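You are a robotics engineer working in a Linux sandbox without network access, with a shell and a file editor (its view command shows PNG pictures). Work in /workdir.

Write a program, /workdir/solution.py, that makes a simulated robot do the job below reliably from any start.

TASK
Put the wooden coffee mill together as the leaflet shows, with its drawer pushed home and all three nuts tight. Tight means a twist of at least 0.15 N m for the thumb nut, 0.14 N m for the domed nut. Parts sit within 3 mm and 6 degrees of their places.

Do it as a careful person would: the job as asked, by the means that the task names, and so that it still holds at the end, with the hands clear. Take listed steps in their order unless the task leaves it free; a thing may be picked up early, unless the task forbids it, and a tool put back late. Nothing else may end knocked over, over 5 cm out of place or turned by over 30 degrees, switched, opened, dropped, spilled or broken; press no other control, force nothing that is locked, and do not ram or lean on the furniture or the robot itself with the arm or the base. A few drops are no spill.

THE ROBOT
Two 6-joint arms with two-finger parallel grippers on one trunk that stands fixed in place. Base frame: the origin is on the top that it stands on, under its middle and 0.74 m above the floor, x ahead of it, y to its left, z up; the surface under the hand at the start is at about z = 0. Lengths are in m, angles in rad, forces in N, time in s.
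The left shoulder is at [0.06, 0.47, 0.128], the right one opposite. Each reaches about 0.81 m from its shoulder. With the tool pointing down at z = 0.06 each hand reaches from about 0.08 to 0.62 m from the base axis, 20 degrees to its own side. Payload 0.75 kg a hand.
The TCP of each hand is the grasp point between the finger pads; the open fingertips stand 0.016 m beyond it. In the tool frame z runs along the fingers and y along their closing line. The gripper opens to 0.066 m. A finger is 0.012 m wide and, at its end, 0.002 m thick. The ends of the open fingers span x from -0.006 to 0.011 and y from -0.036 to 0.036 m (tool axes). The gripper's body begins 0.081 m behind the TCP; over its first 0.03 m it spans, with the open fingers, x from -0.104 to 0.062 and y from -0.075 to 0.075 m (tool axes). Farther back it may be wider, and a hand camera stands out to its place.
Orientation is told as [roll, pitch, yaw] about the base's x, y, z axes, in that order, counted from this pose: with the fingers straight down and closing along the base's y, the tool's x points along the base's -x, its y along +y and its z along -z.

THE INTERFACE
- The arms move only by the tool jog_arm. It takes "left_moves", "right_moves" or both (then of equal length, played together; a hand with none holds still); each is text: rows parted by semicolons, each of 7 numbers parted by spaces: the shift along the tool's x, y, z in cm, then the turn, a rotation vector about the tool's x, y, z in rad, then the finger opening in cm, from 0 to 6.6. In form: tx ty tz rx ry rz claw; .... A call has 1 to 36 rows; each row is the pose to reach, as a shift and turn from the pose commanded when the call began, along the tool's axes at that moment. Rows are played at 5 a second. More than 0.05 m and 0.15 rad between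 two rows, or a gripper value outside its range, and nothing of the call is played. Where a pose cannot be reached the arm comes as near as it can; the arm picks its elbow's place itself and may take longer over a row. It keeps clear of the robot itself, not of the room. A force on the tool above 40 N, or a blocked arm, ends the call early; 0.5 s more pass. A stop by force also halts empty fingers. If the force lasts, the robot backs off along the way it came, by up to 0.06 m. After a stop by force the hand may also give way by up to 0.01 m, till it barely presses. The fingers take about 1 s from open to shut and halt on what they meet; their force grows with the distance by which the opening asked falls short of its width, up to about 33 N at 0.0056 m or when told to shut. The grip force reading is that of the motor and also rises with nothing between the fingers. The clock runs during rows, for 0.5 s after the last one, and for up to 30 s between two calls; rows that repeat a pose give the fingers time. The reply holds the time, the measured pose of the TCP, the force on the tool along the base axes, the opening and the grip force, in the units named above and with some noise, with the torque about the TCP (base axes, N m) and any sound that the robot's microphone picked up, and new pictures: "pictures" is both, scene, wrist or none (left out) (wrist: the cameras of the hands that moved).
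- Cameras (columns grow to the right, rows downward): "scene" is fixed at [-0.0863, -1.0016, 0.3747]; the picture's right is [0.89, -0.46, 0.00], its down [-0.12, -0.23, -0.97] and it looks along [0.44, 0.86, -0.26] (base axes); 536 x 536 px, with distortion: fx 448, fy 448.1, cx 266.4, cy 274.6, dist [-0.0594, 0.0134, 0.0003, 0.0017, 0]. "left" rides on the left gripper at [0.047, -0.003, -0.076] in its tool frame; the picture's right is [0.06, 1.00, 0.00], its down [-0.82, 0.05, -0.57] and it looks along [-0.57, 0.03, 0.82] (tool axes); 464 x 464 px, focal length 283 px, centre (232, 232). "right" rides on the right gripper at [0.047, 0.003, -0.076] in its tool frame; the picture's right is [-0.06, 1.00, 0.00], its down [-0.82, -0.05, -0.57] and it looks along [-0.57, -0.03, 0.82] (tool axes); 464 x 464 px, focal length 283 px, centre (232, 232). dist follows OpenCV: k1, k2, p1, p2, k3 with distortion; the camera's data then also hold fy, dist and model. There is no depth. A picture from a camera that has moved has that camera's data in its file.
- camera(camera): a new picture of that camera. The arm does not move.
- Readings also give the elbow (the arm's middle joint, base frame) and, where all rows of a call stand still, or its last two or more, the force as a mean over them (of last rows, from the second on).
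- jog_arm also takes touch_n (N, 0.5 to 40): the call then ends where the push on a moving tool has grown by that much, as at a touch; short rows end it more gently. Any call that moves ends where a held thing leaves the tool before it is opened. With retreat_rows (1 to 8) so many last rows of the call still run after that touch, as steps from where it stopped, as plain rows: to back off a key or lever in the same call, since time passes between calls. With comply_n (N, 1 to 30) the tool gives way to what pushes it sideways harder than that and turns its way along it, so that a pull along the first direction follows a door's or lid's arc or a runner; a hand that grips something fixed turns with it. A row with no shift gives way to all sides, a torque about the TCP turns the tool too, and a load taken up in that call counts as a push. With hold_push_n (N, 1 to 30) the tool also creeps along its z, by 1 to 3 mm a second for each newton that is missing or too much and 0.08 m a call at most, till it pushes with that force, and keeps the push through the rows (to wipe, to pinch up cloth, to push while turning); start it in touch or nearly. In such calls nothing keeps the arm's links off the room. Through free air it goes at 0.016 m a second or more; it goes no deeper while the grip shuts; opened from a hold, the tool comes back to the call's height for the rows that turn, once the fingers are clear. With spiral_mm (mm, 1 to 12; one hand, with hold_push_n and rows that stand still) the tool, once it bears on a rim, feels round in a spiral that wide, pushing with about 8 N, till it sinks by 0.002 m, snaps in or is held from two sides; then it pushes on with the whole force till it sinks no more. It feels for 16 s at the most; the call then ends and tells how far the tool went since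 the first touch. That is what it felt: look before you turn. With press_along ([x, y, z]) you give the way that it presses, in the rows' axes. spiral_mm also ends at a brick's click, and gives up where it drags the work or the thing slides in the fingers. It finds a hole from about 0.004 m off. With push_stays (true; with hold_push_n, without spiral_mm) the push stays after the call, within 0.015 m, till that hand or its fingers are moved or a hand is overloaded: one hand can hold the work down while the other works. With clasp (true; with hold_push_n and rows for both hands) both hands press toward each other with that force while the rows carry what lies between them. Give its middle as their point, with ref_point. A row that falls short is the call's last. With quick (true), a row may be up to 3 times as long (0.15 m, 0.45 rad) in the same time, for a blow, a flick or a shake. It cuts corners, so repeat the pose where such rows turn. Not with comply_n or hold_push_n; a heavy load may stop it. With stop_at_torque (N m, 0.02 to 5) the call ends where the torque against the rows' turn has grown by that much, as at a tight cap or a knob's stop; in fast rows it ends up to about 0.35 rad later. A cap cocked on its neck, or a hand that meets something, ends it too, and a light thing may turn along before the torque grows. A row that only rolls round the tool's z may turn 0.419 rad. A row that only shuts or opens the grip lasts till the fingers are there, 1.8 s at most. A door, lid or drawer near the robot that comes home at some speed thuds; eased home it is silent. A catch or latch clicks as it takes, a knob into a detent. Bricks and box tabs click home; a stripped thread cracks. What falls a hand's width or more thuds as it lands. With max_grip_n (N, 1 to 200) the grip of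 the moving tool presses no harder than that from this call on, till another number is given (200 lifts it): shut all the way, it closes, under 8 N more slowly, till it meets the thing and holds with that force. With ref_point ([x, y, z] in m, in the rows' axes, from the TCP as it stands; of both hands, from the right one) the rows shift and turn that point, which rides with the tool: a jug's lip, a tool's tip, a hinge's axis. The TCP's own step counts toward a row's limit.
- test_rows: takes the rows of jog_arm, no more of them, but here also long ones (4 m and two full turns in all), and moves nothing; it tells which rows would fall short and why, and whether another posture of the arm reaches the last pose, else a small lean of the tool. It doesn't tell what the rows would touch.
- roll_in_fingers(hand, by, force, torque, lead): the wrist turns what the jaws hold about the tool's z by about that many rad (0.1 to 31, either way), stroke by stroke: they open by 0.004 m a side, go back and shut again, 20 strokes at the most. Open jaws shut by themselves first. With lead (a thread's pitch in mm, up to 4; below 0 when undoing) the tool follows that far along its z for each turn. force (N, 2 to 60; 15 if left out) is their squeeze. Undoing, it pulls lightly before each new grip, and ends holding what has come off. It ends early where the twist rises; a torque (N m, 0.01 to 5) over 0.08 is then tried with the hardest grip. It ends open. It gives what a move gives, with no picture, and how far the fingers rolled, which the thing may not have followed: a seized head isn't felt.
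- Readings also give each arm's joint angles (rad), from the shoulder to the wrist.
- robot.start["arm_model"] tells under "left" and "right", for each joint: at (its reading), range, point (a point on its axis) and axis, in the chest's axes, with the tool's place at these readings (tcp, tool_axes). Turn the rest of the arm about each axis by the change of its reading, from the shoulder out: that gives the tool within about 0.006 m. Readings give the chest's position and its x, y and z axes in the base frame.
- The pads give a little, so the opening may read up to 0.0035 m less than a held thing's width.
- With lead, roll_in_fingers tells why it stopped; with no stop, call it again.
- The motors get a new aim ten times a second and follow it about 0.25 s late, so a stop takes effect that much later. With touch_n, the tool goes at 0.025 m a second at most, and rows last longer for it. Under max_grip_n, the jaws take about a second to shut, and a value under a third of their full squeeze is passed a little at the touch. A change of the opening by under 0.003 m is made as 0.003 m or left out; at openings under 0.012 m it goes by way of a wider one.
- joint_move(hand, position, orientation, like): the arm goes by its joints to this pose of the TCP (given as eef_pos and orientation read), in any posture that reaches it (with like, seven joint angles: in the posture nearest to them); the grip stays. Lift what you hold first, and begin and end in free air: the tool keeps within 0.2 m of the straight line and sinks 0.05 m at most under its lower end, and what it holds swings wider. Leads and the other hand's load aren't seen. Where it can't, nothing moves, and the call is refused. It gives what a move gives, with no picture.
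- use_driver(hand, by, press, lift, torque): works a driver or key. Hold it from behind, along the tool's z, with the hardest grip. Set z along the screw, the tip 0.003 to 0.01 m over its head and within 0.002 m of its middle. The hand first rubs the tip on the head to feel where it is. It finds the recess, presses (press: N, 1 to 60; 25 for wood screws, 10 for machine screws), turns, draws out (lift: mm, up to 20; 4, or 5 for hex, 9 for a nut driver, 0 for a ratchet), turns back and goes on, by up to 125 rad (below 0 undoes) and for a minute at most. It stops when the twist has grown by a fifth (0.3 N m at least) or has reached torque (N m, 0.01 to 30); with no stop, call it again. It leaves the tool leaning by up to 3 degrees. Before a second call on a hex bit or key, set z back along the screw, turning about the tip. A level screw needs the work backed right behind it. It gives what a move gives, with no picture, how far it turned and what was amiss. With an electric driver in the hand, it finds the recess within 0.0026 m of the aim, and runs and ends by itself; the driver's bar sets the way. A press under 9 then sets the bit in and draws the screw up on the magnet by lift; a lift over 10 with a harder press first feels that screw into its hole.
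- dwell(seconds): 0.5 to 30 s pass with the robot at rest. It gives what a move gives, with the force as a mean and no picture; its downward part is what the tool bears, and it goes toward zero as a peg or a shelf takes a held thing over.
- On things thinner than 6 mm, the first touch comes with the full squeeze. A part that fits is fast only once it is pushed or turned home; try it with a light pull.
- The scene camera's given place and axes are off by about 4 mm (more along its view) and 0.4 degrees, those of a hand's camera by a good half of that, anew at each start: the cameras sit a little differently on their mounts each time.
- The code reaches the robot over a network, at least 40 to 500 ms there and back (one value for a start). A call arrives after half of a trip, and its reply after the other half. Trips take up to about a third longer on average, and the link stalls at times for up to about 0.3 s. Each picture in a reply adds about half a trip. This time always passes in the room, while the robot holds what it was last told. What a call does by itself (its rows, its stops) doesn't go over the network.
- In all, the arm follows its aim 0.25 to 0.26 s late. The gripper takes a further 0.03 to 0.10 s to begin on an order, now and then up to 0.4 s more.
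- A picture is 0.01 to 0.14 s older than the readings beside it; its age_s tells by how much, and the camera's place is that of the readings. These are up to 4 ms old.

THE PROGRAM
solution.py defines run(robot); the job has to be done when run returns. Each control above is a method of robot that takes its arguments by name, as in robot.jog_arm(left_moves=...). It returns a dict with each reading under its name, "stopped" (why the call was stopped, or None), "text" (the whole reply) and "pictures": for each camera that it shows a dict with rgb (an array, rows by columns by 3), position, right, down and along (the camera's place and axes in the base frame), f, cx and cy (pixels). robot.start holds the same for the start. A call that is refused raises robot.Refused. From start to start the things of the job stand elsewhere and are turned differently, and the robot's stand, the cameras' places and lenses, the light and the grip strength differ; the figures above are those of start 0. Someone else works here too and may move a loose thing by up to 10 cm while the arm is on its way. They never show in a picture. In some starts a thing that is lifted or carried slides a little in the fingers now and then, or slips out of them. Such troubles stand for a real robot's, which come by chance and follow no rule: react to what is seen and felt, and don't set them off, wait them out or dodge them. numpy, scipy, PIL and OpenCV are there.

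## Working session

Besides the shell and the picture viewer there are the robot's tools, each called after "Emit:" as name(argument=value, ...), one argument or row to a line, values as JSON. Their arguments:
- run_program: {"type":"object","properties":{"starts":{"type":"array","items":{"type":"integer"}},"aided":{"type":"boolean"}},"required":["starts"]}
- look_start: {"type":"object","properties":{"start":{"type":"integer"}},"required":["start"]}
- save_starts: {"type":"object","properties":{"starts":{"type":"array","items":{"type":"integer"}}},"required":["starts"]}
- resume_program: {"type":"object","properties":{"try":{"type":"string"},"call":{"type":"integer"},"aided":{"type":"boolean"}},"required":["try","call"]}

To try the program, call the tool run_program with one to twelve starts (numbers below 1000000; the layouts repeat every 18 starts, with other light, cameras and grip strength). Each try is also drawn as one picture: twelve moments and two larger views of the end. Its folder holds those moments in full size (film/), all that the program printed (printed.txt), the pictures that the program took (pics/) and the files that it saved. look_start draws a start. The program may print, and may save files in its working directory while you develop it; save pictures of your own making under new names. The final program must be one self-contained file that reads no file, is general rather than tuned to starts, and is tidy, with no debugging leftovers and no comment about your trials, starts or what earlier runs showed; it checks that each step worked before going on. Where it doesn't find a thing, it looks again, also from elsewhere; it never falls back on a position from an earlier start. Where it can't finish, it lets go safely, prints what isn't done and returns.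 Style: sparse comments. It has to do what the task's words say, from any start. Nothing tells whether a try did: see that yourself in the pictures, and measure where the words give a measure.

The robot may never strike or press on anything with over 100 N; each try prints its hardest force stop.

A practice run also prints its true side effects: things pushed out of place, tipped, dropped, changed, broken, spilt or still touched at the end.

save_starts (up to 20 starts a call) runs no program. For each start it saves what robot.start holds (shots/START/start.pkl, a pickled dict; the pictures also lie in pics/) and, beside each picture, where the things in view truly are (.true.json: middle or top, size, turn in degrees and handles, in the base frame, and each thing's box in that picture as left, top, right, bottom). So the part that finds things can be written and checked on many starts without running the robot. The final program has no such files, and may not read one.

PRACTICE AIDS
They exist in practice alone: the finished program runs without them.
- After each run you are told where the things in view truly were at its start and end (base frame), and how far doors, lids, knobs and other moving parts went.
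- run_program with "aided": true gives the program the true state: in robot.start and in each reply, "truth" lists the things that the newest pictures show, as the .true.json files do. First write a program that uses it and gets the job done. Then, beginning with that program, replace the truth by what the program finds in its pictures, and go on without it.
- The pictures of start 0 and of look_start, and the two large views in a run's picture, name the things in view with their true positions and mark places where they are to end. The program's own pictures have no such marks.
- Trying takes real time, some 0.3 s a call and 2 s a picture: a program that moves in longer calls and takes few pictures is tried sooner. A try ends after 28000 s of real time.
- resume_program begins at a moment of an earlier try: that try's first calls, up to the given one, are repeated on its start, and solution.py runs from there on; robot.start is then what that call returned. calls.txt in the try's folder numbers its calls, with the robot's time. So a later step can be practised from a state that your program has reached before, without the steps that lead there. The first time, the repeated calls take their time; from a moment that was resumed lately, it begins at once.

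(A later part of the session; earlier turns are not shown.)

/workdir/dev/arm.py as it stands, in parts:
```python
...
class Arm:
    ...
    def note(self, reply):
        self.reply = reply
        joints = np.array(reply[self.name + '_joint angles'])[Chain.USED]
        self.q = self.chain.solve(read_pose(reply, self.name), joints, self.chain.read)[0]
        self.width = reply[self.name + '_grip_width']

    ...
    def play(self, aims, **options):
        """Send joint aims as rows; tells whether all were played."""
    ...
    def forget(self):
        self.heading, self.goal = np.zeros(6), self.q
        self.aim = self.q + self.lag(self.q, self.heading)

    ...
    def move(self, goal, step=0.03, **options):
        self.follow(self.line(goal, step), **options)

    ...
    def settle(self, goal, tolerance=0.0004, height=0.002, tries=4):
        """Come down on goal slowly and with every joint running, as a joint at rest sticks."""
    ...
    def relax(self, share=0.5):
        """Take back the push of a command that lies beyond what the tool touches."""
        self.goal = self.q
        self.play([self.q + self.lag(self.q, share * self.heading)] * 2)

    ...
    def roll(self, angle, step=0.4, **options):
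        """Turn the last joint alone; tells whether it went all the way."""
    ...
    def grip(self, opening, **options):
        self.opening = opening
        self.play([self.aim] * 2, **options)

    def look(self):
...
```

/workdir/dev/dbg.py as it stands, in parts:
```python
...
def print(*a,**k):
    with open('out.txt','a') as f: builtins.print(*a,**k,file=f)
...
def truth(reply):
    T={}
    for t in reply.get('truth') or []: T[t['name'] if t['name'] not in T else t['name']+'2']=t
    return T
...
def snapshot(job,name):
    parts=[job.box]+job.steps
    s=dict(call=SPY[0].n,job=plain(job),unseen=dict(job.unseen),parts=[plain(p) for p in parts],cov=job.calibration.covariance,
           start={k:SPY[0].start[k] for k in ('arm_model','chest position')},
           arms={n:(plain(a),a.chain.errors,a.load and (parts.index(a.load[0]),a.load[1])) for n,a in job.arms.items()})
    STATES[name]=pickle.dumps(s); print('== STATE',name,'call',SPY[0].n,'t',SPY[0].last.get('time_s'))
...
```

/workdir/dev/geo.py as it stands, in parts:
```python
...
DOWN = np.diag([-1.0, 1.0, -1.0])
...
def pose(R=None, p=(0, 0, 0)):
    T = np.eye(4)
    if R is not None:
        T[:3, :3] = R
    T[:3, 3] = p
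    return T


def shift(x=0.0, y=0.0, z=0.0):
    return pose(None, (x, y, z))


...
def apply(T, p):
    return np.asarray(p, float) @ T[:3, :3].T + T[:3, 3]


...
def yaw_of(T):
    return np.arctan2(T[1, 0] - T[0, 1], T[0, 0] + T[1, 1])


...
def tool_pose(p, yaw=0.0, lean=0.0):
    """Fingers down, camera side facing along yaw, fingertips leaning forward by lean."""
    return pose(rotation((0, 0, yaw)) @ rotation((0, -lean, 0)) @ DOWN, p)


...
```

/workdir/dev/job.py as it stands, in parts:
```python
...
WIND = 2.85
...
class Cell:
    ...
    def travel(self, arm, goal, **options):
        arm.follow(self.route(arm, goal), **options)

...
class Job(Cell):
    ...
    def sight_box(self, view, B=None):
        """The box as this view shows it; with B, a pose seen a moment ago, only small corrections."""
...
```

```bash
cd /workdir/dev; cat job.py
```

```text
FIXED = [drum(48, 0, 45), drum(35, 45, 105), drum(22, 105, 160, -15), drum(22, 160, 220, -45), drum(22, 220, 300, -85),
         prism(150, 260, 0, 60, 625, -390), prism(150, 260, 60, 130, 650, -390), prism(150, 260, 130, 270, 685, -390)]
UNSEEN = {'left': prism(140, 160, 0, 138, 320, 270), 'right': prism(140, 160, 0, 60, 320, -330)}
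FLOOR = 0.024
MARGIN = 0.015
WIND = 2.85
BOX_VIEWS = ((0, 0.85, 0.3), (0.7, 0.65, 0.26), (1.4, 0.6, 0.24), (0, 0.45, 0.22), (-0.7, 0.65, 0.24),
             (-1.3, 0.6, 0.23), (-0.8, 1.1, 0.25), (0, 1.2, 0.27), (0.6, 1.1, 0.26), (0, 0.7, 0.2))


def upright(T, z):
    return spin(yaw_of(T), (T[0, 3], T[1, 3], z))


class Cell:
    """The two arms, what stands where, and clear ways between."""

    def __init__(self, robot):
        self.robot = robot
        self.arms = {name: Arm(robot, name) for name in ('left', 'right')}
        self.calibration = Calibration(list(self.arms.values()))
        self.box = Box()
        self.steps = [Drawer(), Ring(), Shaft(), Hopper(), Bridge(), ThumbNut(0.05), ThumbNut(-0.05), Collar(), Crank(), DomedNut()]
        self.unseen = dict(UNSEEN)

    def standing(self, skip=()):
        held = [arm.load[0] for arm in self.arms.values() if arm.load]
        return [p for p in [self.box] + self.steps if p.T is not None and p not in held and p not in skip]

    def room(self, points, skip=()):
        """Least distance from points to anything that stands about."""
        centre = (points.min(0) + points.max(0)) / 2
        radius = norm(points.max(0) - centre)
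        least = 0.04
        things = [(np.eye(4), FIXED + list(self.unseen.values()))] + [(inv(p.T), p.solids) for p in self.standing(skip)]
        for T, solids in things:
            near = [s for s in solids if distance(apply(T, [centre]), s)[0] < radius + least]
            if near:
                local = apply(T, points)
                least = min(least, *(distance(local, s).min() for s in near))
        return least

    def clear(self, arm, q):
        points = hand_points(arm.opening if not arm.load else arm.width)
        if arm.load:
            points = np.vstack([points, apply(arm.load[1], arm.load[0].points)])
        points = apply(arm.chain.true(q), points)
        return min(self.room(points), points[:, 2].min() - FLOOR) > MARGIN

    def route(self, arm, goal):
        """Joint angles up, across and down to goal, no higher than needed."""
        def rise(way):
            T = shift(z=0.015) @ arm.chain.true(way[-1])
            inward = np.r_[(arm.chain.shoulder - T[:3, 3])[:2], 0]
            for back in (0, 0.015, 0.03, 0.05):
                q = arm.reach(shift(*inward * back) @ T, way[-1])
                if q is not None and T[2, 3] < 0.45:
                    return way.append(q)
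            raise Trouble('the %s hand finds no clear way' % arm.name)

        end = arm.reach(goal)
        if end is None:
            raise Trouble('the %s hand cannot reach there' % arm.name)
        ways = [arm.q], [end]
        for way in ways:
            while not self.clear(arm, way[-1]):
                rise(way)
        while True:
            across = arm.sweep(ways[0][-1], ways[1][-1])
            if all(self.clear(arm, q) for q in across[1:-1]):
                return ways[0][:-1] + across + ways[1][-2::-1]
            rise(min(ways, key=lambda way: arm.chain.true(way[-1])[2, 3]))

    def travel(self, arm, goal, **options):
        arm.follow(self.route(arm, goal), **options)

    def park(self, arm):
        self.travel(arm, tool_pose((0.3, 0.3 * arm.side, 0.25), -0.5 * arm.side))

    def look_from(self, arm, goal):
        self.travel(arm, goal, hold=2)
        return arm.look()

    def around(self, T, skip=()):
        """Shapes near T that may hide a part of it."""
        things = [(p.shape, p.T) for p in self.standing(skip) if norm(p.T[:2, 3] - T[:2, 3]) < 0.16]
        return things + [(arm.load[0].shape, arm.T @ arm.load[1]) for arm in self.arms.values()
                         if arm.load and arm.load[0] not in skip]

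    def calibrate(self):
        """Learn each arm's errors from views of the box and of its own fingers."""
        cal, mark, B = self.calibration, None, spin(-np.pi / 2, (0.245, -0.04, 0))
        self.park(self.arms['left'])
        for arm in (self.arms['right'], self.arms['left']):
            for turn, tilt, away in BOX_VIEWS:
                centre = B[:3, 3] + (0, 0, 0.1)
                goal = arm.aimed(centre, arm.bearing(centre) - arm.side * turn, tilt, away)
                if arm.reach(goal) is None or not self.clear(arm, arm.reach(goal)):
                    continue
                view = self.look_from(arm, goal)
                doubt = cal.doubt(arm, view.q, B[:3, 3])
                if mark is None:
                    places = search(view, Box.shape, B, 0.13, np.radians(np.arange(-60, 61, 7.5)), keep=5)
                    spread = spread_of(doubt + np.diag([0.003, 0.003, 0, 0, 0, 0.06]) ** 2)
                else:
                    radius = 3 * np.sqrt(doubt[0, 0] + doubt[1, 1]) + 0.005
                    places = search(view, Box.shape, B, min(radius, 0.07), (-0.1, 0, 0.1) if radius > 0.03 else (0,), keep=3)
                    spread = spread_of(4 * doubt + np.diag([0.003, 0.003, 0.003, 0.02, 0.02, 0.03]) ** 2)
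                found = max((fit([view], Box.shape, T, spread, reaches=(8, 6, 4, 2.5)) for _, T in places), key=lambda f: f.score)
                found = fit([view], Box.shape, found.T, freedom(found.T, (10, 10, 10), (5, 5, 5)), reaches=(3, 2.5))
                if found.score < 0.5:
                    continue
                if mark is None:
                    mark = cal.new_mark(upright(found.T, 0))
                cal.add(arm, view, found, mark)
                cal.solve()
                B = self.box.T = cal.marks[mark]
                note('cal', arm.name, turn, tilt, '%.2f %.1f' % (found.score, cal.misfit[-1]))
            self.sight_fingers(arm)
            B = self.box.T = cal.marks[mark]
            self.park(arm)

    def sight_fingers(self, arm):
        self.travel(arm, tool_pose((0.3, 0.3 * arm.side, 0.22), -0.5 * arm.side, -0.2))
        offsets, weights = [], []
        for opening in (0.025, OPEN):
            arm.grip(opening)
            view = arm.look()
            view.T, view.covered = np.eye(4), np.zeros_like(view.covered)
            T = inv(arm.mount)
            found = fit([view], finger_edges(arm.width), T, about(freedom(T, (1.5, 1.2, 1.8), (0.2, 0.2, 0.2)), T, np.zeros(3)),
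                        reaches=(10, 6, 4, 2.5))
            change = np.block([[-np.eye(3), -np.cross(found.T[:3, 3], np.eye(3)).T], [np.zeros((3, 3)), -np.eye(3)]])
            change = np.kron(np.eye(2), arm.mount[:3, :3]) @ change
            covariance = 4 * change @ found.covariance @ change.T + np.diag([0.0002] * 3 + [0.002] * 3) ** 2
            note('fingers', arm.name, '%.2f' % found.score, (difference(inv(found.T), arm.mount) * 1000).round(1), (np.sqrt(np.diag(covariance)) * 1000).round(1))
            if found.score > 0.55:
                offsets.append(difference(inv(found.T), arm.given_mount))
                weights.append(np.linalg.inv(covariance))
        if offsets:
            weight = sum(weights)
            offset = np.linalg.solve(weight, sum(w @ o for w, o in zip(weights, offsets)))
            self.calibration.fingers[arm.name] = offset, np.linalg.cholesky(weight).T
            self.calibration.solve()
            note('mount', (arm.chain.errors[18:] * 1000).round(1), (offset * 1000).round(1))


class Job(Cell):
    """The steps of the leaflet."""

    def plan(self, arm, part, seats):
        """The grasp and the seat that suit the arm and leave it room at both ends."""
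        def strain(T):
            return abs(wrap(yaw_of(T @ pose(DOWN)) - arm.bearing(T[:3, 3]))) ** 2

        known = {}

        def room(T, opening, lift):
            key = (T.round(4) + 0.0).tobytes()
            if key not in known:
                q = arm.reach(shift(z=lift) @ T)
                fits = q is not None and arm.reach(T, q) is not None
                known[key] = self.room(apply(T, hand_points(opening)), [part]) if fits else -1
            return known[key]

        options = [(2 * cost + 0.15 * strain(part.T @ G) + 0.5 * strain(self.box.T @ seat @ G), G, seat)
                   for G, cost in part.grasps() for seat in seats]
        best = None
        for cost, G, seat in sorted(options, key=lambda o: o[0]):
            if best and cost > best[0]:
                break
            spare = room(self.box.T @ seat @ G, part.width + 0.008, part.entries[0] + 0.02)
            if spare > 0:
                spare = min(spare, room(part.T @ G, min(part.width + 0.016, OPEN), 0.04))
                cost += 300 * max(0, 0.004 - spare)
                if spare > 0 and (not best or cost < best[0]):
                    best = cost, G, seat
        if not best:
            raise Trouble('there is no way to take the %s to its place' % part.name)
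        note('plan', part.name, 'cost %.2f' % best[0], 'yaw', np.degrees([yaw_of(part.T @ best[1] @ pose(DOWN)), yaw_of(self.box.T @ best[2] @ best[1] @ pose(DOWN))]).round(), 'lean', np.degrees(tilt_of(best[1] @ pose(DOWN))).round())
        return best[1:]

    def refind(self, view, part, radius=0.008, turns=(0,)):
        places = search(view, part.shape, part.T, radius, turns, keep=2)
        others = self.around(part.T, [part])
        turn = 6 if part.period else 0
        return max((fit([view], part.shape, T, freedom(T, (3, 3, 1.5), (0.5, 0.5, turn)), others, (5, 3, 2.5)) for _, T in places),
                   key=lambda f: f.score)

    def pick(self, arm, part, G):
        arm.grip(OPEN)
        view = self.look_from(arm, shift(z=0.04) @ part.T @ G)
        found = self.refind(view, part)
        note('refind', '%.2f' % found.score, (difference(found.T, part.T) * 1000).round(1), show=(view, [(part.shape, found.T)]))
        if found.score < 0.4:
            raise Trouble('the %s is not where it was' % part.name)
        part.T = found.T
        goal = part.T @ G
        arm.opening = min(part.width + 0.016, OPEN)
        miss = arm.settle(shift(z=0.016) @ goal, 0.0006)
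        note('hover', (miss * 1000).round(1))
        arm.go_on(shift(z=0.005) @ goal, 0.0015, learn=0.7)
        note('low', (difference(arm.T, goal) * 1000).round(1))
        arm.go_on(goal)
        for _ in range(3):
            before = arm.T[2, 3]
            note('down', (difference(arm.T, goal) * 1000).round(1))
            if before < goal[2, 3] + 0.0015:
                break
            arm.go_on(shift(z=-0.002) @ arm.chain.true(arm.goal))
            if before - arm.T[2, 3] < 0.0003:
                break
        arm.grip(0)
        note('closed', (difference(arm.T, goal) * 1000).round(1), 'width', arm.width, arm.reply[arm.name + '_gripper_force'])
        grip = inv(arm.T) @ part.T
        grip[1, 3] = inv(G)[1, 3]
        arm.load = part, grip
        arm.move(shift(z=0.03) @ arm.T, 0.006)
        self.sight_load(arm, arm.look())

    def sight_load(self, arm, view):
        part, grip = arm.load
        T = view.tool @ grip
        spread = about(freedom(view.tool, (1.5, 0.7, 1), (1.5, 4, 3 if part.period else 0)), T, apply(view.tool, (0.002, 0, 0.011)))
        found = fit([view], part.shape, T, spread, reaches=(10, 6, 4, 2.5))
        arm.load = part, inv(view.tool) @ found.T
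        note('load', '%.2f' % found.score, found.count, (difference(arm.load[1], grip) * 1000).round(1), (np.sqrt(np.diag(found.covariance)) * 1000).round(2), show=(view, [(part.shape, found.T)]))

    def sight_box(self, view, B=None):
        """The box as this view shows it; with B, a pose seen a moment ago, only small corrections."""
        if B is None:
            B, spread, reaches = self.box.T, ((4, 4, 1), (0.3, 0.3, 2)), (12, 6, 4, 2.5)
        else:
            spread, reaches = ((0.5, 0.5, 0.4), (0.1, 0.1, 0.2)), (3, 2.5)
        found = fit([view], Box.shape, B, freedom(B, *spread), self.around(B, [self.box]), reaches)
        note('box', '%.2f' % found.score, found.count, (difference(found.T, B) * 1000).round(1), (np.sqrt(np.diag(found.covariance)) * 1000).round(2), show=(view, [(Box.shape, found.T)] + self.around(B, [self.box])))
        self.move_box(upright(found.T, 0))
        return found.T

    def move_box(self, T):
        for part in self.steps:
            if part.mounted:
                part.T = T @ inv(self.box.T) @ part.T
        self.box.T = T

    def overlook(self, arm, T):
        """T drawn back until the camera has the near edge of the box's top in view."""
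        camera = T @ arm.mount
        ray = camera[:3, :3] @ (0, -0.8, 1)
        near = camera[:3, 3] + ray * (0.095 - camera[2, 3]) / ray[2]
        ahead = spin(yaw_of(T @ pose(DOWN)))[:3, 0]
        return shift(*-ahead * max(0, (near - self.box.T[:3, 3]) @ ahead + 0.095)) @ T

    def sink(self, arm, goal, height, beyond=0.003):
        """Lower the tool from height over goal until it is held up; tells how high it then is."""
        while True:
            before = arm.T[2, 3]
            height -= 0.005
            arm.go_on(shift(z=height) @ goal)
            reached = arm.T[2, 3] - goal[2, 3]
            note('height %.1f reached %.1f' % (height * 1000, reached * 1000), (difference(arm.T, goal) * 1000).round(1)[[0, 1, 3, 4, 5]], np.round(arm.reply[arm.name + '_ft_force'], 1))
            if reached < -beyond or reached - height > 0.008 and before - arm.T[2, 3] < 0.001 or reached - height > 0.016:
                return reached

    def place(self, arm, part, seat):
        above = shift(z=part.entries[0] + 0.02) @ self.box.T @ seat @ inv(arm.load[1])
        view = self.look_from(arm, self.overlook(arm, above))
        self.sight_load(arm, view)
        B = self.sight_box(view)
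        goal = B @ seat @ inv(arm.load[1])
        height = part.entries[-1] + 0.004
        over = arm.line(shift(z=part.entries[0] + 0.02) @ goal, 0.02)
        arm.follow(over + arm.line(shift(z=height + 0.01) @ goal, 0.008, over[-1])[1:], learn=0)
        view = arm.look()
        B = self.sight_box(view, B)
        goal = B @ seat @ inv(arm.load[1])
        miss = arm.settle(shift(z=height) @ goal)
        note('hover', (miss * 1000).round(1))
        self.sink(arm, goal, height)
        self.sight_load(arm, arm.look())
        return B

    def release(self, arm):
        part, grip = arm.load
        part.T, arm.load = arm.T @ grip, None
        arm.opening = part.width + 0.008
        arm.relax(0)
        arm.move(shift(z=0.02) @ arm.T, 0.005)

    def centre_on(self, arm, nut):
        """Put the open fingers round a nut on its thread, wound back for a stroke."""
        arm.opening = nut.width + 0.018
        arm.roll(-WIND - arm.q[5])
        view = arm.look()
        found = fit([view], nut.shape, nut.T, freedom(nut.T, (2.5, 2.5, 1), (0, 0, 0)), self.around(nut.T, [nut]), (10, 6, 4, 2.5))
        note('nut', '%.2f' % found.score, (difference(found.T, nut.T) * 1000).round(1), (np.sqrt(np.diag(found.covariance)) * 1000).round(2), show=(view, [(nut.shape, found.T)]))
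        B = self.sight_box(view)
        centre = apply(B @ nut.seat, (0, 0, 0.019))
        note('   by box', (inv(B @ nut.seat) @ found.T)[:3, 3].round(4) * 1000)
        miss = arm.settle(tool_pose(centre, yaw_of(arm.T @ pose(DOWN))), 0.0006, 0.001)
        arm.relax(0)
        note('centred', (miss * 1000).round(1), ((arm.T[:3, 3] - centre) * 1000).round(1))
        return centre

    def screw_on(self, arm, nut):
        arm.relax(0.5)
        arm.roll(WIND - arm.q[5], 0.25, stop_at_torque=0.1)
        nut.T, arm.load, nut.mounted = upright(arm.T @ arm.load[1], (arm.T @ arm.load[1])[2, 3]), None, True
        arm.grip(nut.width + 0.018)
        arm.relax(0)
        centre = self.centre_on(arm, nut)
        for _ in range(12):
            arm.grip(0)
            note('shut', arm.width, ((arm.T[:3, 3] - centre) * 1000).round(1))
            through = arm.roll(WIND - arm.q[5], 0.25, stop_at_torque=0.1)
            note('stroke', arm.width, ((arm.T[:3, 3] - centre) * 1000).round(1), arm.twist)
            nut.T = shift(z=-0.0009) @ nut.T
            arm.grip(nut.width + 0.009)
            if not through:
                break
            arm.roll(-WIND - arm.q[5])
        for _ in range(2):
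            nut.T = self.box.T @ nut.seat
            centre = self.centre_on(arm, nut)
            arm.grip(0)
            arm.roll(0.3, 0.03)
            note('tighten', arm.width, arm.twist, 'lag %.3f' % (arm.aim[5] - arm.q[5]))
            arm.grip(nut.width + 0.009)
        arm.move(shift(z=0.025) @ arm.T, 0.005)
```

```bash
cd /workdir/dev; cat dbg.py m1.py m2.py; cat tools2.py lay.py
```

```text
import pickle, time, base64, zlib, traceback
from PIL import Image
np.set_printoptions(precision=4,suppress=True,linewidth=200)
import builtins
def print(*a,**k):
    with open('out.txt','a') as f: builtins.print(*a,**k,file=f)
LOG=[]; VIEWS=[]; TAG=['']; SHOWN=[]; SPY=[]
def note(*a,show=None):
    if show:
        v,items=show; SHOWN.append((v.i,[(next((c.__name__ for c in Part.__subclasses__() if c.shape is s),None),T) for s,T in items],v.T,a[0]))
        a=a+('<%d v%d>'%(len(SHOWN)-1,v.i),)
    print('[%d]'%SPY[0].n,*a)
class Spy:
    def __init__(s, robot, n=0): s._r=robot; s.start=robot.start; s.Refused=robot.Refused; s.n=n; s.last=robot.start; SPY.append(s)
    def __getattr__(s,k):
        f=getattr(s._r,k)
        def g(**kw):
            a=f(**kw); s.n+=1
            if 'truth' in a: s.last=a
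            extra=[l for l in a['text'].split('\n') if not l.startswith(('left_','right_','time_s','chest','truth'))and 'allow a turn' not in l]
            if (extra and k!='camera') or a['stopped']: print('  [%d] %s NOTE'%(s.n,k), a['stopped'], extra)
            LOG.append((k,kw,{x:y for x,y in a.items() if x!='pictures'}))
            return a
        return g
def truth(reply):
    T={}
    for t in reply.get('truth') or []: T[t['name'] if t['name'] not in T else t['name']+'2']=t
    return T
def tpose(t): return spin(np.radians(t['yaw']), (t['centre'][0],t['centre'][1],t['foot_top_z'][0]))
NAMES={'drawer':'grounds drawer','burr ring':'burr ring','burr shaft':'burr shaft','hopper':'brass hopper','bridge':'shaft bridge','thumb nut':'thumb nut','collar':'notched collar','crank':'mill crank','domed nut':'domed nut','box':'mill box'}
def tell(*names):
    T=truth(SPY[0].last); b=T.get('mill box')
    for n,t in T.items():
        if any(x in n for x in names):
            rel=(apply(inv(tpose(b)),t['centre'])*1000).round(1) if b else None
            print('   TRUTH',n,t['centre'],'yaw',t['yaw'],'tilt',t['tilt'],t['foot_top_z'],'in box',rel,t['yaw']-b['yaw'] if b else '',{k:v for k,v in t.items() if k not in ('name','centre','yaw','tilt','foot_top_z','size','box')} or '')
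_look=Arm.look
def look(self,*a,**k):
    v=_look(self,*a,**k); v.i=len(VIEWS)
    VIEWS.append(dict(n=self.name,tag=TAG[0],call=self.robot.n,rgb=v.rgb,f=v.f,q=v.q,width=v.width,T=v.T,tool=v.tool,mount=self.mount,truth=self.robot.last.get('truth'),load=self.load and (type(self.load[0]).__name__,self.load[1])))
    return v
Arm.look=look
STATES={}
def plain(o): return {k:v for k,v in vars(o).items() if isinstance(v,(np.ndarray,float,int,bool,str,type(None),np.floating)) and k!='points'}
def snapshot(job,name):
    parts=[job.box]+job.steps
    s=dict(call=SPY[0].n,job=plain(job),unseen=dict(job.unseen),parts=[plain(p) for p in parts],cov=job.calibration.covariance,
           start={k:SPY[0].start[k] for k in ('arm_model','chest position')},
           arms={n:(plain(a),a.chain.errors,a.load and (parts.index(a.load[0]),a.load[1])) for n,a in job.arms.items()})
    STATES[name]=pickle.dumps(s); print('== STATE',name,'call',SPY[0].n,'t',SPY[0].last.get('time_s'))
def begin(robot):
    if 'RESUME' not in globals(): return Job(Spy(robot))
    s=pickle.loads(zlib.decompress(base64.b64decode(RESUME))); spy=Spy(robot,s['call'])
    spy.start=dict(robot.start,**s['start']); cam=dict(right=(1,0,0),down=(0,1,0),along=(0,0,1),position=(0,0,0)); spy.start['pictures']=dict(left=cam,right=cam)
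    job=Job(spy); parts=[job.box]+job.steps; vars(job).update(s['job']); job.unseen=s['unseen']; job.calibration.covariance=s['cov']
    for p,d in zip(parts,s['parts']): vars(p).update(d)
    for n,(d,e,l) in s['arms'].items():
        a=job.arms[n]; vars(a).update(d); a.chain.errors=e; a.load=l and (parts[l[0]],l[1])
    return job
def dump(**more): pickle.dump(dict(start=SPY[0].start,log=LOG,views=VIEWS,shown=SHOWN,states=STATES,**more), open('log.pkl','wb'))
def run(robot):
    job=begin(robot)
    try: main(job,SPY[0])
    except Exception: print(traceback.format_exc())
    finally: dump(box=job.box.T)
def from_truth(job,seen):
    G=job.box.T@inv(tpose(seen['mill box'])); n=0
    for p in job.steps:
        name=NAMES[p.name]
        if p.name=='thumb nut': name+=('','2')[n]; n+=1
        p.T=G@tpose(seen[name])
        if p.name=='crank': p.T=p.T@shift(-0.0435)
    job.unseen={}
def first(job,robot):
    job.calibrate(); seen=truth(robot.start); TAG[0]='survey'
    for arm in job.arms.values():
        for c,yaw,tilt in (((0.32,0.25 if arm.side>0 else -0.33,0.01),0,0.35),((0.32,0.25 if arm.side>0 else -0.33,0.01),-0.9*arm.side,0.6)):
            job.look_from(arm,arm.aimed(c,yaw,tilt,0.32)); seen.update(truth(robot.last))
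        job.park(arm)
    from_truth(job,seen); snapshot(job,'cal')
def main(job,robot):
    if job.box.T is None: first(job,robot)
    for part in job.steps[1:4]:
        if part.mounted: continue
        TAG[0]=part.name; arm=job.arms[part.hand]
        G,seat=job.plan(arm,part,[part.seat@spin(a) for a in part.turns(np.radians(15))])
        job.pick(arm,part,G); tell(NAMES[part.name]); snapshot(job,'hold '+part.name)
        job.place(arm,part,seat); tell(NAMES[part.name],'mill box'); job.release(arm); part.mounted=True
        c=job.box.T[:3,3]+(0,0,0.12); job.look_from(arm,arm.aimed(c,arm.bearing(c),0.9,0.22)); tell('burr','hopper','mill box'); snapshot(job,part.name)
def inspect(job,arm,tilt=0.9):
    c=job.box.T[:3,3]+(0,0,0.14); job.look_from(arm,arm.aimed(c,arm.bearing(c),tilt,0.2))
def main(job,robot):
    arm=job.arms['right']
    job.steps[4].mounted=True
    for part in job.steps[5:]:
        if part.mounted: continue
        TAG[0]=part.name
        yaw=yaw_of(inv(job.box.T)@job.steps[2].T); note('shaft yaw',np.degrees(yaw))
        G,seat=job.plan(arm,part,[part.seat@spin(a+wrap(yaw,np.pi/2)) for a in part.turns(np.radians(15))])
        job.pick(arm,part,G); tell(NAMES[part.name]); snapshot(job,'hold '+part.name)
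        job.place(arm,part,seat); tell(NAMES[part.name],'mill box','burr shaft'); snapshot(job,'on '+part.name)
        if 'nut' in part.name: job.screw_on(arm,part)
        else: job.release(arm); part.mounted=True
        inspect(job,arm); tell('burr shaft',NAMES[part.name],'mill box'); snapshot(job,part.name)
import pickle, glob, json, sys
from PIL import Image
for _f in ('geo','vis','parts','kin','arm','job'): exec(open(f'/workdir/dev/{_f}.py').read())
_t=open('/workdir/dev/tools.py').read(); exec(_t[_t.index('np.set_print'):])
def load(run): return pickle.load(open(sorted(glob.glob(f'/workdir/runs/{run}*/log.pkl'))[-1],'rb'))
def mk(d,i):
    r=d['views'][i]; v=View(dict(rgb=r['rgb'],f=r['f'],cx=232,cy=232),r['T']); v.cover(finger_areas(r['width']),inv(r['mount'])); v.i=i
    v.tool,v.q,v.width=r['tool'],r['q'],r['width']; return v
def note(*a,**k): print(*a)
exec(open('/workdir/dev/tools2.py').read())
import time
NAMES={'drawer':'grounds drawer','burr ring':'burr ring','burr shaft':'burr shaft','hopper':'brass hopper','bridge':'shaft bridge','thumb nut':'thumb nut','collar':'notched collar','crank':'mill crank','domed nut':'domed nut','box':'mill box'}
def layout(s):
    class R: start=pickle.load(open(f'/workdir/shots/{s}/start.pkl','rb'))
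    job=Job(R); seen={}
    for f in glob.glob(f'/workdir/shots/{s}/pics/*.true.json'): seen.update(truth({'truth':json.load(open(f))['things']}))
    job.box.T=tpose(seen['mill box']); n=0
    for p in job.steps:
        name=NAMES[p.name]
        if p.name=='thumb nut': name+=('','2')[n]; n+=1
        if name not in seen: p.T=job.steps[0].T@shift(0.135,-0.03); continue
        p.T=tpose(seen[name])
        if p.name=='crank': p.T=p.T@shift(-0.0435)
    job.unseen={}
    return job
```

```bash
cd /workdir; ls; cat b; echo ----; cat s; echo ----; cat dev/tools.py; cat dev/p1.py; ls runs; ls shots | head -40
```

```text
b
dev
pics
runs
s
shots
solution.py
start0
v
#!/bin/bash
# b MAIN [RUN STATE]
cd /workdir; for f in geo vis parts kin arm job dbg $1; do cat dev/$f.py; done > solution.py
if [ -n "$2" ]; then python3 - "$2" "$3" <<'P'
import pickle,glob,sys,base64,zlib
f=sorted(glob.glob(f'/workdir/runs/{sys.argv[1]}*/log.pkl'))[-1]; s=pickle.load(open(f,'rb'))['states'][sys.argv[2]]
open('/workdir/solution.py','a').write('RESUME=%r\n'%base64.b64encode(zlib.compress(s)).decode()); print(f,'call',pickle.loads(s)['call'])
P
fi
python3 dev/check.py
----
#!/usr/bin/env python3
# s RUN [scale] items: N = shown overlay (cropped), fN = shown overlay (full), vN = plain view
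exec(open('/workdir/dev/tools2.py').read())
d=load(sys.argv[1]); ims=[]; scale=1; cols=4; gain=1
labels=[]
for a in sys.argv[2:]:
    if a[0]=='x': scale=int(a[1:]); continue
    if a[0]=='c': cols=int(a[1:]); continue
    if a[0]=='g': gain=float(a[1:]); continue
    labels.append(a)
    if a[0]=='v':
        a=a[1:].split(':'); im=np.clip(d['views'][int(a[0])]['rgb'][::-1,::-1]*float(gain),0,255).astype(np.uint8)
        if len(a)>1: x0,y0,x1,y1=map(int,a[1].split(',')); im=im[y0:y1,x0:x1]
        ims.append(cv2.resize(im,None,fx=scale,fy=scale,interpolation=cv2.INTER_CUBIC)); continue
    i,items,T,tag=d['shown'][int(a.lstrip('f'))]; v=mk(d,i); v.T=T
    ims.append(draw(v,[(globals()[n].shape,X) for n,X in items],scale,None if a[0]=='f' else 'auto',gain=gain,pad=15))
sheet(ims,cols=cols,labels=labels)
----
import pickle, glob, json, sys
from PIL import Image, ImageDraw
for _f in ('geo','kin','vis'): exec(open(f'/workdir/dev/{_f}.py').read())
np.set_printoptions(precision=4,suppress=True,linewidth=200)
def cam_pose(c): 
    return pose(Rot.from_matrix(np.array([c['right'],c['down'],c['along']]).T).as_matrix(), c['position'])
def load(run):
    d=pickle.load(open(glob.glob(f'/workdir/runs/{run}*/log.pkl')[0],'rb'))
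    return d
def truth(reply):
    T={}
    for t in reply['truth']: T[t['name'] if t['name'] not in T else t['name']+'2']=t
    return T
def tpose(t): return spin(np.radians(t['yaw']), (t['centre'][0],t['centre'][1],t['foot_top_z'][0]))
def draw(view, items, scale=2, crop=None, others=(), rot=True, pad=25, gain=1):
    im=cv2.resize(np.clip(view.rgb*float(gain),0,255).astype(np.uint8),None,fx=scale,fy=scale,interpolation=cv2.INTER_CUBIC)
    allp=[]
    for k,(shape,T) in enumerate(items):
        P,uv,n=view.trace(apply(T,shape.points),*view.samples(shape,T,list(others)+[it for j,it in enumerate(items) if j!=k],spacing=5/scale))
        allp.append(uv)
        for u in (uv+0.5)*scale-0.5:
            a,b=int(round(u[0])),int(round(u[1])); im[b:b+1,a:a+1]=[(0,255,0),(0,255,255),(255,0,255),(255,255,255)][k%4]
    if crop=='auto':
        uv=np.vstack(allp); lo=np.maximum(uv.min(0)-pad,0).astype(int); hi=(uv.max(0)+pad).astype(int); crop=(lo[0],lo[1],hi[0],hi[1])
    if crop is not None: im=im[crop[1]*scale:crop[3]*scale,crop[0]*scale:crop[2]*scale]
    return im[::-1,::-1] if rot else im
def sheet(ims,out='/workdir/v/a.png',cols=3,labels=None):
    rows=[ims[i:i+cols] for i in range(0,len(ims),cols)]
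    W=max(sum(i.shape[1] for i in r) for r in rows); H=sum(max(i.shape[0] for i in r) for r in rows)
    M=np.zeros((H,W,3),np.uint8); y=0; k=0
    for r in rows:
        x=0
        for i in r:
            M[y:y+i.shape[0],x:x+i.shape[1]]=i
            if labels: cv2.putText(M,str(labels[k]),(x+3,y+14),0,0.5,(0,255,0),1)
            x+=i.shape[1]; k+=1
        y+=max(i.shape[0] for i in r)
    Image.fromarray(M).save(out)
def finger_mask(view):
    g=cv2.GaussianBlur(view.rgb,(0,0),1).astype(int)
    m=np.zeros(g.shape[:2],np.uint8)
    cv2.fillPoly(m,[np.array([(0,215),(138,165),(152,215),(50,464),(0,464)]),np.array([(464,215),(325,165),(312,215),(410,464),(464,464)])],1)
    view.covered=m
def shift_search(view, shape, T, reach=40, others=()):
    P,uv,n=view.trace(apply(T,shape.points),*view.samples(shape,T,others,spacing=4))
    gx=cv2.Sobel(view.image,cv2.CV_32F,1,0,ksize=3)/8; gy=cv2.Sobel(view.image,cv2.CV_32F,0,1,ksize=3)/8
    maps=[]
    for k in range(8):
        a=k*np.pi/8; g=np.linalg.norm(gx*np.cos(a)+gy*np.sin(a),axis=2); h=np.linalg.norm(-gx*np.sin(a)+gy*np.cos(a),axis=2)
        g=np.maximum(g-h,0); g=g*g/(g*g+60); g[view.covered>0]=0.1
        maps.append(np.pad(cv2.GaussianBlur(cv2.dilate(g,np.ones((3,3))),(0,0),1.5),reach))
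    b=np.round(np.arctan2(n[:,1],n[:,0])/(np.pi/8)).astype(int)%8
    S=np.zeros((2*reach+1,2*reach+1))
    for (u,v),k in zip(np.round(uv).astype(int),b): S+=maps[k][v:v+2*reach+1,u:u+2*reach+1]
    dv,du=np.array(np.unravel_index(S.argmax(),S.shape))-reach
    return np.array([du,dv]),S.max()/len(uv)
def align_cam(view, shape, T, reach=40):
    # turn the camera so that the shape lies on the picture
    best=None; T0=view.T
    for roll in (0,-0.04,0.04):
        view.T=T0@pose(rotation((0,0,roll)))
        d,s=shift_search(view,shape,T,reach)
        if best is None or s>best[0]: best=(s,view.T@pose(rotation((d[1]/view.f,-d[0]/view.f,0))))
    view.T=best[1]
    return best[0]
def bundle(build, p, free, obs, reaches=(6,6,4,4,3,3,2.5,2.5), psig=3.0, verbose=True):
    """obs: list of dict(view, T, spread, others). Fits free parameters and each pose."""
    p=dict(p); p0=dict(p)
    for o in obs: o.setdefault('prior',o['T']); o.setdefault('x',np.zeros(o['spread'].shape[1]))
    for reach in reaches:
        S=build(p); dP=[]
        for k in free:
            q=dict(p); q[k]+=0.05; dP.append((build(q).points-S.points)/0.05)
        rows=[]
        for o in obs:
            v=o['view']; T=o['T']; ends,t=v.samples(S,T,o.get('others',()),spacing=2)
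            P,uv,n=v.trace(apply(T,S.points),ends,t)
            if len(P)==0: rows.append(None); continue
            J=v.jacobian(P,n,T[:3,3])
            Jp=np.array([((d[ends[:,0]]*(1-t[:,None])+d[ends[:,1]]*t[:,None])@T[:3,:3].T*J[:,:3]).sum(1) for d in dP]).T.reshape(len(P),len(free))
            rows.append((*v.edges(uv,n,reach),J@o['spread'],Jp))
        dp=np.zeros(len(free)); dx=[np.zeros(len(o['x'])) for o in obs]
        for sigma in np.geomspace(reach*0.6,max(0.6,reach*0.2),6):
            A=np.eye(len(free))/psig**2; b=-np.array([p[k]-p0[k] for k in free])/psig**2; back=[]
            for o,r,d in zip(obs,rows,dx):
                if r is None: back.append(None); continue
                tg,w=pick_edges(r[0],r[1],r[2]@d+r[3]@dp,sigma); w=w/(4*sigma**2)
                Hx=np.linalg.inv((r[2].T*w)@r[2]+np.eye(len(d))); Hxp=(r[2].T*w)@r[3]; bx=(r[2].T*w)@tg-o['x']
                A+=(r[3].T*w)@r[3]-Hxp.T@Hx@Hxp; b+=(r[3].T*w)@tg-Hxp.T@Hx@bx; back.append((Hx,Hxp,bx))
                o['score']=(w*4*sigma**2).mean()
            dp=np.linalg.solve(A,b)
            dx=[d if k is None else k[0]@(k[2]-k[1]@dp) for k,d in zip(back,dx)]
        for k,d in zip(free,dp): p[k]+=d
        for o,d in zip(obs,dx): o['x']=o['x']+d; o['T']=moved(o['prior'],o['spread']@o['x'])
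    sd=np.sqrt(np.diag(np.linalg.inv(A)))
    if verbose: print(', '.join(f'{k}={p[k]:.2f}({s:.2f})' for k,s in zip(free,sd)), '| scores', np.round([o.get('score',0) for o in obs],2))
    return p
exec(open('/workdir/dev/lay.py').read())
def note(*a,**k): pass
for s in range(18):
    job=layout(s); out=[]; t0=time.time()
    for part in job.steps:
        if part.name=='drawer': part.T=job.box.T@part.seat; continue
        arm=job.arms[part.hand]
        try:
            G,seat=job.plan(arm,part,[part.seat@spin(a) for a in part.turns(np.radians(15))])
            out.append('%s %4d %4d %2d'%(part.name[-4:],*np.degrees([yaw_of(part.T@G@pose(DOWN)),yaw_of(job.box.T@seat@G@pose(DOWN)),tilt_of(G@pose(DOWN))])))
        except Trouble: out.append(part.name[-4:]+'    FAIL     '); seat=part.seat
        part.T=job.box.T@seat
    print('%2d'%s,'|'.join(out),'%.0fs'%(time.time()-t0))
002_start0
003_start13
004_start1
005_start1
006_start1
007_start0
007_start10
007_start2
007_start3
007_start6
007_start8
008_start0
008_start10
008_start2
008_start6
009_start2
010_start4
011_start4
012_start4
013_start4
014_start4
015_start4
016_start4
017_start4
018_start4
0
1
10
11
12
13
14
15
16
17
2
3
4
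5
6
7
8
9
```

View /workdir/start0/pics/000_scene.png

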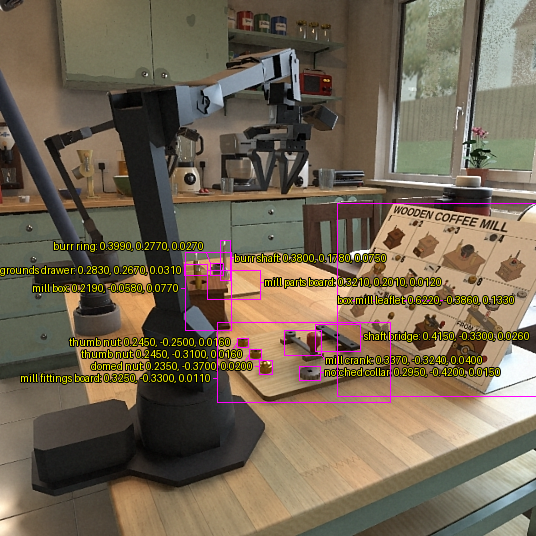

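```bash
cd /workdir/runs; ls 017_start4 018_start4; for r in 015 016 017; do echo == $r; grep -v "stops so far" ${r}_start4/out.txt | tail -22 | cut -c1-210; done; echo == 018;  grep -n -i "tighten\|TRUTH thumb" 018_start4/out.txt | cut -c1-200 | head -20
```

```text
017_start4:
calls.txt
film
film.png
log.pkl
out.txt
pics
printed.txt
solution.py

018_start4:
calls.txt
film
film.png
log.pkl
out.txt
pics
printed.txt
solution.py
== 015
[263] back [248.3 -88.1 165.7] [ 7. 12.] q6 -2.843 aim -2.850 w 0.0305 0.1 [5.6, 4.3, 2.8] [-0.22, -0.02, -0.09]
== STATE s8 call 263 t 552.2
[264] shut [245.5 -87.2 165.5] [-4. 16.] q6 -2.857 aim -2.850 w 0.0 23.7 [1.8, 1.4, 0.6] [0.13, -0.16, -0.02]
     box [0.215, -0.033, 0.077] -92.0 0 nut [0.141, 0.153] -105.0 0
[266] tight [244.3 -86.6 165.2] [-0. 15.] q6 -2.838 aim -2.830 w 0.0 23.6 [2.1, 6.0, 0.8] [-0.04, -0.07, 0.05]
[267] tight [244.3 -86.7 165.1] [-0. 14.] q6 -2.818 aim -2.810 w 0.0 23.3 [0.9, 2.9, 1.0] [0.02, -0.04, 0.0]
[268] tight [244.2 -86.7 165. ] [-1. 13.] q6 -2.799 aim -2.790 w 0.0 23.5 [-0.5, 0.7, -0.7] [0.18, -0.14, 0.04]
     box [0.215, -0.033, 0.077] -92.0 0 nut [0.141, 0.153] -105.0 0
[270] tight [244.2 -86.8 165.1] [-1. 14.] q6 -2.781 aim -2.770 w 0.0 23.6 [-0.2, 0.2, -1.4] [0.22, -0.17, 0.05]
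[271] tight [244.2 -86.8 165.1] [-1. 13.] q6 -2.758 aim -2.750 w 0.0 23.7 [-0.8, -1.6, -1.9] [0.18, -0.2, 0.05]
[272] tight [244.1 -86.9 165.3] [-3. 14.] q6 -2.739 aim -2.730 w 0.0 23.6 [1.6, 1.0, -0.6] [0.2, -0.14, 0.03]
     box [0.215, -0.033, 0.077] -92.0 0 nut [0.141, 0.153] -105.0 0
[274] tight [244.1 -87.  165.2] [-2. 13.] q6 -2.700 aim -2.690 w 0.0 23.4 [1.3, 2.5, 0.7] [0.01, -0.05, 0.04]
[275] tight [244.1 -87.  165.2] [-2. 13.] q6 -2.657 aim -2.650 w 0.0 23.0 [-1.3, -1.6, -1.3] [0.1, -0.12, 0.04]
[276] tight [244.1 -87.  165.2] [-2. 12.] q6 -2.618 aim -2.610 w 0.0 23.6 [-0.1, 0.1, -0.3] [0.04, -0.07, 0.04]
     box [0.215, -0.033, 0.077] -92.0 0 nut [0.141, 0.153] -105.0 0
[278] tight [243.9 -87.  165.1] [-3. 12.] q6 -2.578 aim -2.570 w 0.0 23.4 [1.1, 0.1, 0.5] [0.05, -0.11, 0.01]
[279] tight [243.9 -87.1 165.1] [-2. 13.] q6 -2.540 aim -2.530 w 0.0 23.8 [1.0, 1.3, 0.2] [0.02, -0.08, 0.01]
[280] tight [243.6 -87.  165.1] [-3. 11.] q6 -2.497 aim -2.490 w 0.0 23.0 [1.6, 2.5, 0.9] [-0.04, -0.05, 0.04]
     box [0.215, -0.033, 0.077] -92.0 0 nut [0.141, 0.153] -105.0 0
[282] tight [243.6 -87.1 165. ] [-2. 12.] q6 -2.462 aim -2.450 w 0.0 23.5 [-0.7, -2.2, -1.1] [0.09, -0.11, -0.01]
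[283] tight [243.7 -87.  165.1] [-2. 13.] q6 -2.417 aim -2.410 w 0.0 24.0 [-2.4, -4.1, -1.7] [0.13, -0.11, 0.05]
== 016
[264] r [242.5 -85.9 159.2] q6 -1.649 lag 0.012 w 0.0209 [1.2, 1.3, -0.4] 0.11
[265] r [242.5 -85.9 159.2] q6 -1.457 lag 0.020 w 0.0209 [-0.3, -1.6, -0.2] 0.17
     box [0.228, -0.039, 0.077] -83.0 0 nut [0.141, 0.153] -97.0 0
[267] tight [242.5 -85.9 159.3] q6 -1.410 lag 0.013 w 0.0206 [0.5, 0.6, -0.5] 0.18
[268] tight [242.5 -85.9 159.3] q6 -1.368 lag 0.011 w 0.0206 [-0.1, -0.2, -0.3] 0.11
[269] tight [242.5 -85.9 159.3] q6 -1.330 lag 0.013 w 0.0206 [1.7, 2.2, 0.0] 0.14
     box [0.228, -0.039, 0.077] -84.0 0 nut [0.141, 0.153] -98.0 0
[271] tight [242.6 -86.  159.3] q6 -1.294 lag 0.017 w 0.0206 [1.2, 0.2, 0.0] 0.19
[272] tight [242.7 -86.  159.3] q6 -1.257 lag 0.020 w 0.0204 [1.6, 2.9, -0.9] 0.23
[273] tight [242.8 -86.1 159.4] q6 -1.219 lag 0.022 w 0.0204 [1.1, 2.0, -0.3] 0.24
     box [0.228, -0.039, 0.077] -84.0 0 nut [0.141, 0.153] -100.0 0
[275] tight [242.7 -86.2 159.3] q6 -1.181 lag 0.024 w 0.0204 [1.2, 0.2, 0.5] 0.27
[276] tight [242.5 -86.1 159.3] q6 -1.137 lag 0.020 w 0.0204 [1.7, 2.1, 0.1] 0.32
[277] tight [242.7 -86.1 159.4] q6 -1.094 lag 0.017 w 0.0202 [0.0, 1.2, 0.2] 0.27
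     box [0.228, -0.038, 0.077] -84.0 0 nut [0.141, 0.153] -103.0 0
[279] tight [242.6 -86.  159.4] q6 -1.062 lag 0.025 w 0.0204 [0.8, 1.3, -0.5] 0.23
[280] tight [242.6 -86.1 159.3] q6 -1.019 lag 0.022 w 0.0204 [1.0, 2.4, -0.6] 0.21
[281] tight [242.6 -86.1 159.4] q6 -0.977 lag 0.020 w 0.0204 [0.9, 1.0, 0.2] 0.18
     box [0.228, -0.038, 0.077] -84.0 0 nut [0.141, 0.153] -104.0 0
[283] tight [242.6 -86.  159.4] q6 -0.939 lag 0.021 w 0.0204 [2.5, 4.9, 4.1] 0.22
[284] tight [242.6 -86.  159.4] q6 -0.894 lag 0.017 w 0.0202 [-0.1, -0.9, -0.4] 0.14
     box [0.228, -0.038, 0.077] -84.0 0 nut [0.141, 0.153] -104.0 0
== 017
[271] 0.30 0.10 [241.1 -85.4 159.1] q6 -0.545 lag 0.034 w 0.0204 [1.2, 2.7, 5.3] 0.18
     box [0.228, -0.035, 0.077] -86.0 0 nut [0.141, 0.153] -107.0 0
[275] 0.30 0.31 [240.7 -86.4 159.4] q6 -0.233 lag 0.021 w 0.0192 [-0.7, -0.7, 1.2] 0.08
     box [0.23, -0.032, 0.077] -86.0 0 nut [0.141, 0.153] -108.0 0
  [279] jog_arm NOTE stopped in row 2 (right hand): the held thing left the tool; the commanded pose is now the measured one ['stopped in row 2 (right hand): the held thing left the tool; the commanded pose is 
[279] 0.30 0.31 [241.1 -86.6 159.6] q6 0.073 lag 0.000 w 0.0 [-1.3, -0.8, -0.7] 0.03
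     box [0.235, -0.023, 0.077] -85.0 0 nut [0.141, 0.153] -106.0 0
[283] 0.50 0.26 [240.5 -86.5 159.5] q6 0.563 lag 0.010 w 0.0 [-1.3, -1.5, -0.3] 0.05
     box [0.235, -0.023, 0.077] -85.0 0 nut [0.141, 0.153] -106.0 0
[287] 0.50 0.05 [241.  -86.3 159.6] q6 1.063 lag 0.011 w 0.0 [-1.6, -3.1, -1.8] 0.0
     box [0.235, -0.02, 0.077] -85.0 0 nut [0.141, 0.153] -106.0 0
[291] 0.80 0.41 [241.5 -86.3 159.9] q6 1.866 lag 0.007 w 0.0 [-1.0, -3.6, -2.1] 0.05
     box [0.236, -0.009, 0.077] -84.0 0 nut [0.141, 0.153] -106.0 0
[294] free back [241.3 -86.8 160. ] q6 1.375 lag -0.001 w 0.029 [-0.9, -2.9, -1.7] -0.05
[295] free [239.2 -85.6 160. ] q6 1.868 lag 0.005 w 0.0288 [-2.1, -0.9, 0.7] 0.09
[297] undo [240.6 -86.7 159.6] q6 1.837 lag -0.004 w 0.0 [1.4, 4.1, 2.1] -0.04
[298] undo [240.6 -86.8 159.5] q6 1.795 lag -0.001 w 0.0 [1.1, 1.7, 1.2] -0.04
[299] undo [240.7 -86.8 159.5] q6 1.756 lag -0.003 w 0.0 [-1.1, -0.2, -0.1] -0.03
[300] undo [240.7 -86.8 159.5] q6 1.717 lag -0.004 w 0.0 [-1.2, 0.2, 0.3] -0.02
[301] undo [240.7 -86.8 159.5] q6 1.680 lag -0.007 w 0.0 [0.0, 0.7, 0.6] -0.03
[302] undo [240.7 -86.8 159.4] q6 1.634 lag -0.000 w 0.0 [1.1, 1.0, 1.9] 0.0
     box [0.238, -0.007, 0.077] -84.0 0 nut [0.141, 0.153] -105.0 0
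== 018
9:   TRUTH thumb nut [0.247, -0.252, 0.045] yaw -90.0 tilt 1 [0.039, 0.051] in box [212.9  -6.   45. ] -7.0 
10:   TRUTH thumb nut2 [0.242, -0.306, 0.016] yaw -90.0 tilt 0 [0.01, 0.022] in box [265.8 -17.5  16. ] -7.0 
23:   TRUTH thumb nut [0.234, -0.089, 0.153] yaw -51.0 tilt 0 [0.147, 0.159] in box [ 49.5   1.  153. ] 32.0 
24:   TRUTH thumb nut2 [0.242, -0.306, 0.016] yaw -90.0 tilt 0 [0.01, 0.022] in box [265.8 -17.5  16. ] -7.0 
49:[259] tighten 0.0204 0.16 lag 0.017
54:[266] tighten 0.0204 0.18 lag 0.015
57:   TRUTH thumb nut [0.234, -0.089, 0.147] yaw -58.0 tilt 0 [0.141, 0.153] in box [ 50.3   1.6 147. ] 27.0 
58:   TRUTH thumb nut2 [0.242, -0.306, 0.016] yaw -90.0 tilt 0 [0.01, 0.022] in box [267.2  -9.3  16. ] -5.0 
70:   TRUTH thumb nut [0.234, -0.089, 0.147] yaw -58.0 tilt 0 [0.141, 0.153] in box [ 50.3   1.6 147. ] 27.0 
71:   TRUTH thumb nut2 [0.243, -0.308, 0.043] yaw -91.0 tilt 1 [0.037, 0.05] in box [269.3  -8.5  43. ] -6.0 
90:   TRUTH thumb nut [0.24, -0.026, 0.167] yaw -42.0 tilt 11 [0.158, 0.176] in box [ 35.8   1.2 167. ] 27.0 
91:   TRUTH thumb nut2 [0.225, 0.008, 0.166] yaw -27.0 tilt 39 [0.152, 0.18] in box [ -1.3  -0.6 166. ] 42.0 
124:[315] tighten 0.0 0.01 lag 0.011
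136:[323] tighten 0.0 0.02 lag 0.013
142:   TRUTH thumb nut [0.231, -0.03, 0.147] yaw -72.0 tilt 0 [0.141, 0.153] in box [ 49.5   0.8 147. ] 27.0 
143:   TRUTH thumb nut2 [0.236, 0.002, 0.117] yaw 44.0 tilt 26 [0.105, 0.129] in box [ 17.1   0.7 117. ] 143.0 
```

```bash
cd /workdir; grep -n "closed" runs/018_start4/out.txt | cut -c1-200; grep -n "roll_in_fingers NOTE" runs/014_start4/out.txt | cut -c1-600 | head -5
cat > dev/m3.py <<'E'
def main(job,robot):
    arm=job.arms['right']; nut=job.steps[5]
    def st(tag):
        T=truth(robot.last); print('  ',tag,'box',T['mill box']['centre'][:2],T['mill box']['yaw'],'nut rel',T['thumb nut']['yaw']-T['mill box']['yaw'],'w',arm.width,arm.reply['right_gripper_force'],'tw',arm.twist,'lag %.3f'%(arm.aim[5]-arm.q[5]),'q6 %.3f'%arm.q[5])
    nut.T=job.box.T@nut.seat
    job.travel(arm,tool_pose(apply(nut.T,(0,0,0.07)),0.3))
    arm.opening=0.04; arm.roll(-WIND-arm.q[5])
    arm.move(tool_pose(apply(nut.T,(0,0,0.03)),yaw_of(arm.T@pose(DOWN))),0.01)
    def centre(dx,dz=0.0175):
        arm.opening=0.04; arm.roll(-WIND-arm.q[5]); B=job.sight_box(arm.look())
        c=apply(B@nut.seat,(0,0,dz)); m=arm.settle(tool_pose(c,yaw_of(arm.T@pose(DOWN)))@shift(-dx),0.0006,0.001); arm.relax(0); print('   miss',(m[:3]*1000).round(1))
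    centre(0.003); snapshot(job,'c')
    for lim,step in ((0.12,0.02),(0.15,0.02),(0.18,0.02),(0.22,0.02),(0.18,0.08),(0.22,0.08),(0.26,0.08)):
        arm.grip(0); arm.play([arm.aim]*3); q=arm.q[5]
        ok=arm.roll(0.3,step,stop_at_torque=lim); print(lim,step,'through',ok,'turned %.3f'%(arm.q[5]-q)); st('r')
        arm.look(); st('after'); arm.grip(0.031); centre(0.003)
    for tq in (0.2,0.3):
        r=robot.roll_in_fingers(hand='right',by=0.5,force=60,torque=tq); arm.note(r); arm.forget(); arm.look(); st('builtin'); centre(0.0)
E
./b m3 018 "thumb nut"
```

```text
7:[202] closed [ 2.8 -0.7  1.4  0.7 -9.   2.5] width 0.0204 32.9
67:[279] closed [  1.5   0.4   1.5   6.8 -13.4  -5.5] width 0.0235 0.1
158:[335] closed [ 0.5  0.1  0.5  1.1 -1.4 -2.7] width 0.0338 33.3
/workdir/runs/018_start4/log.pkl call 327
ok 1269 lines
```

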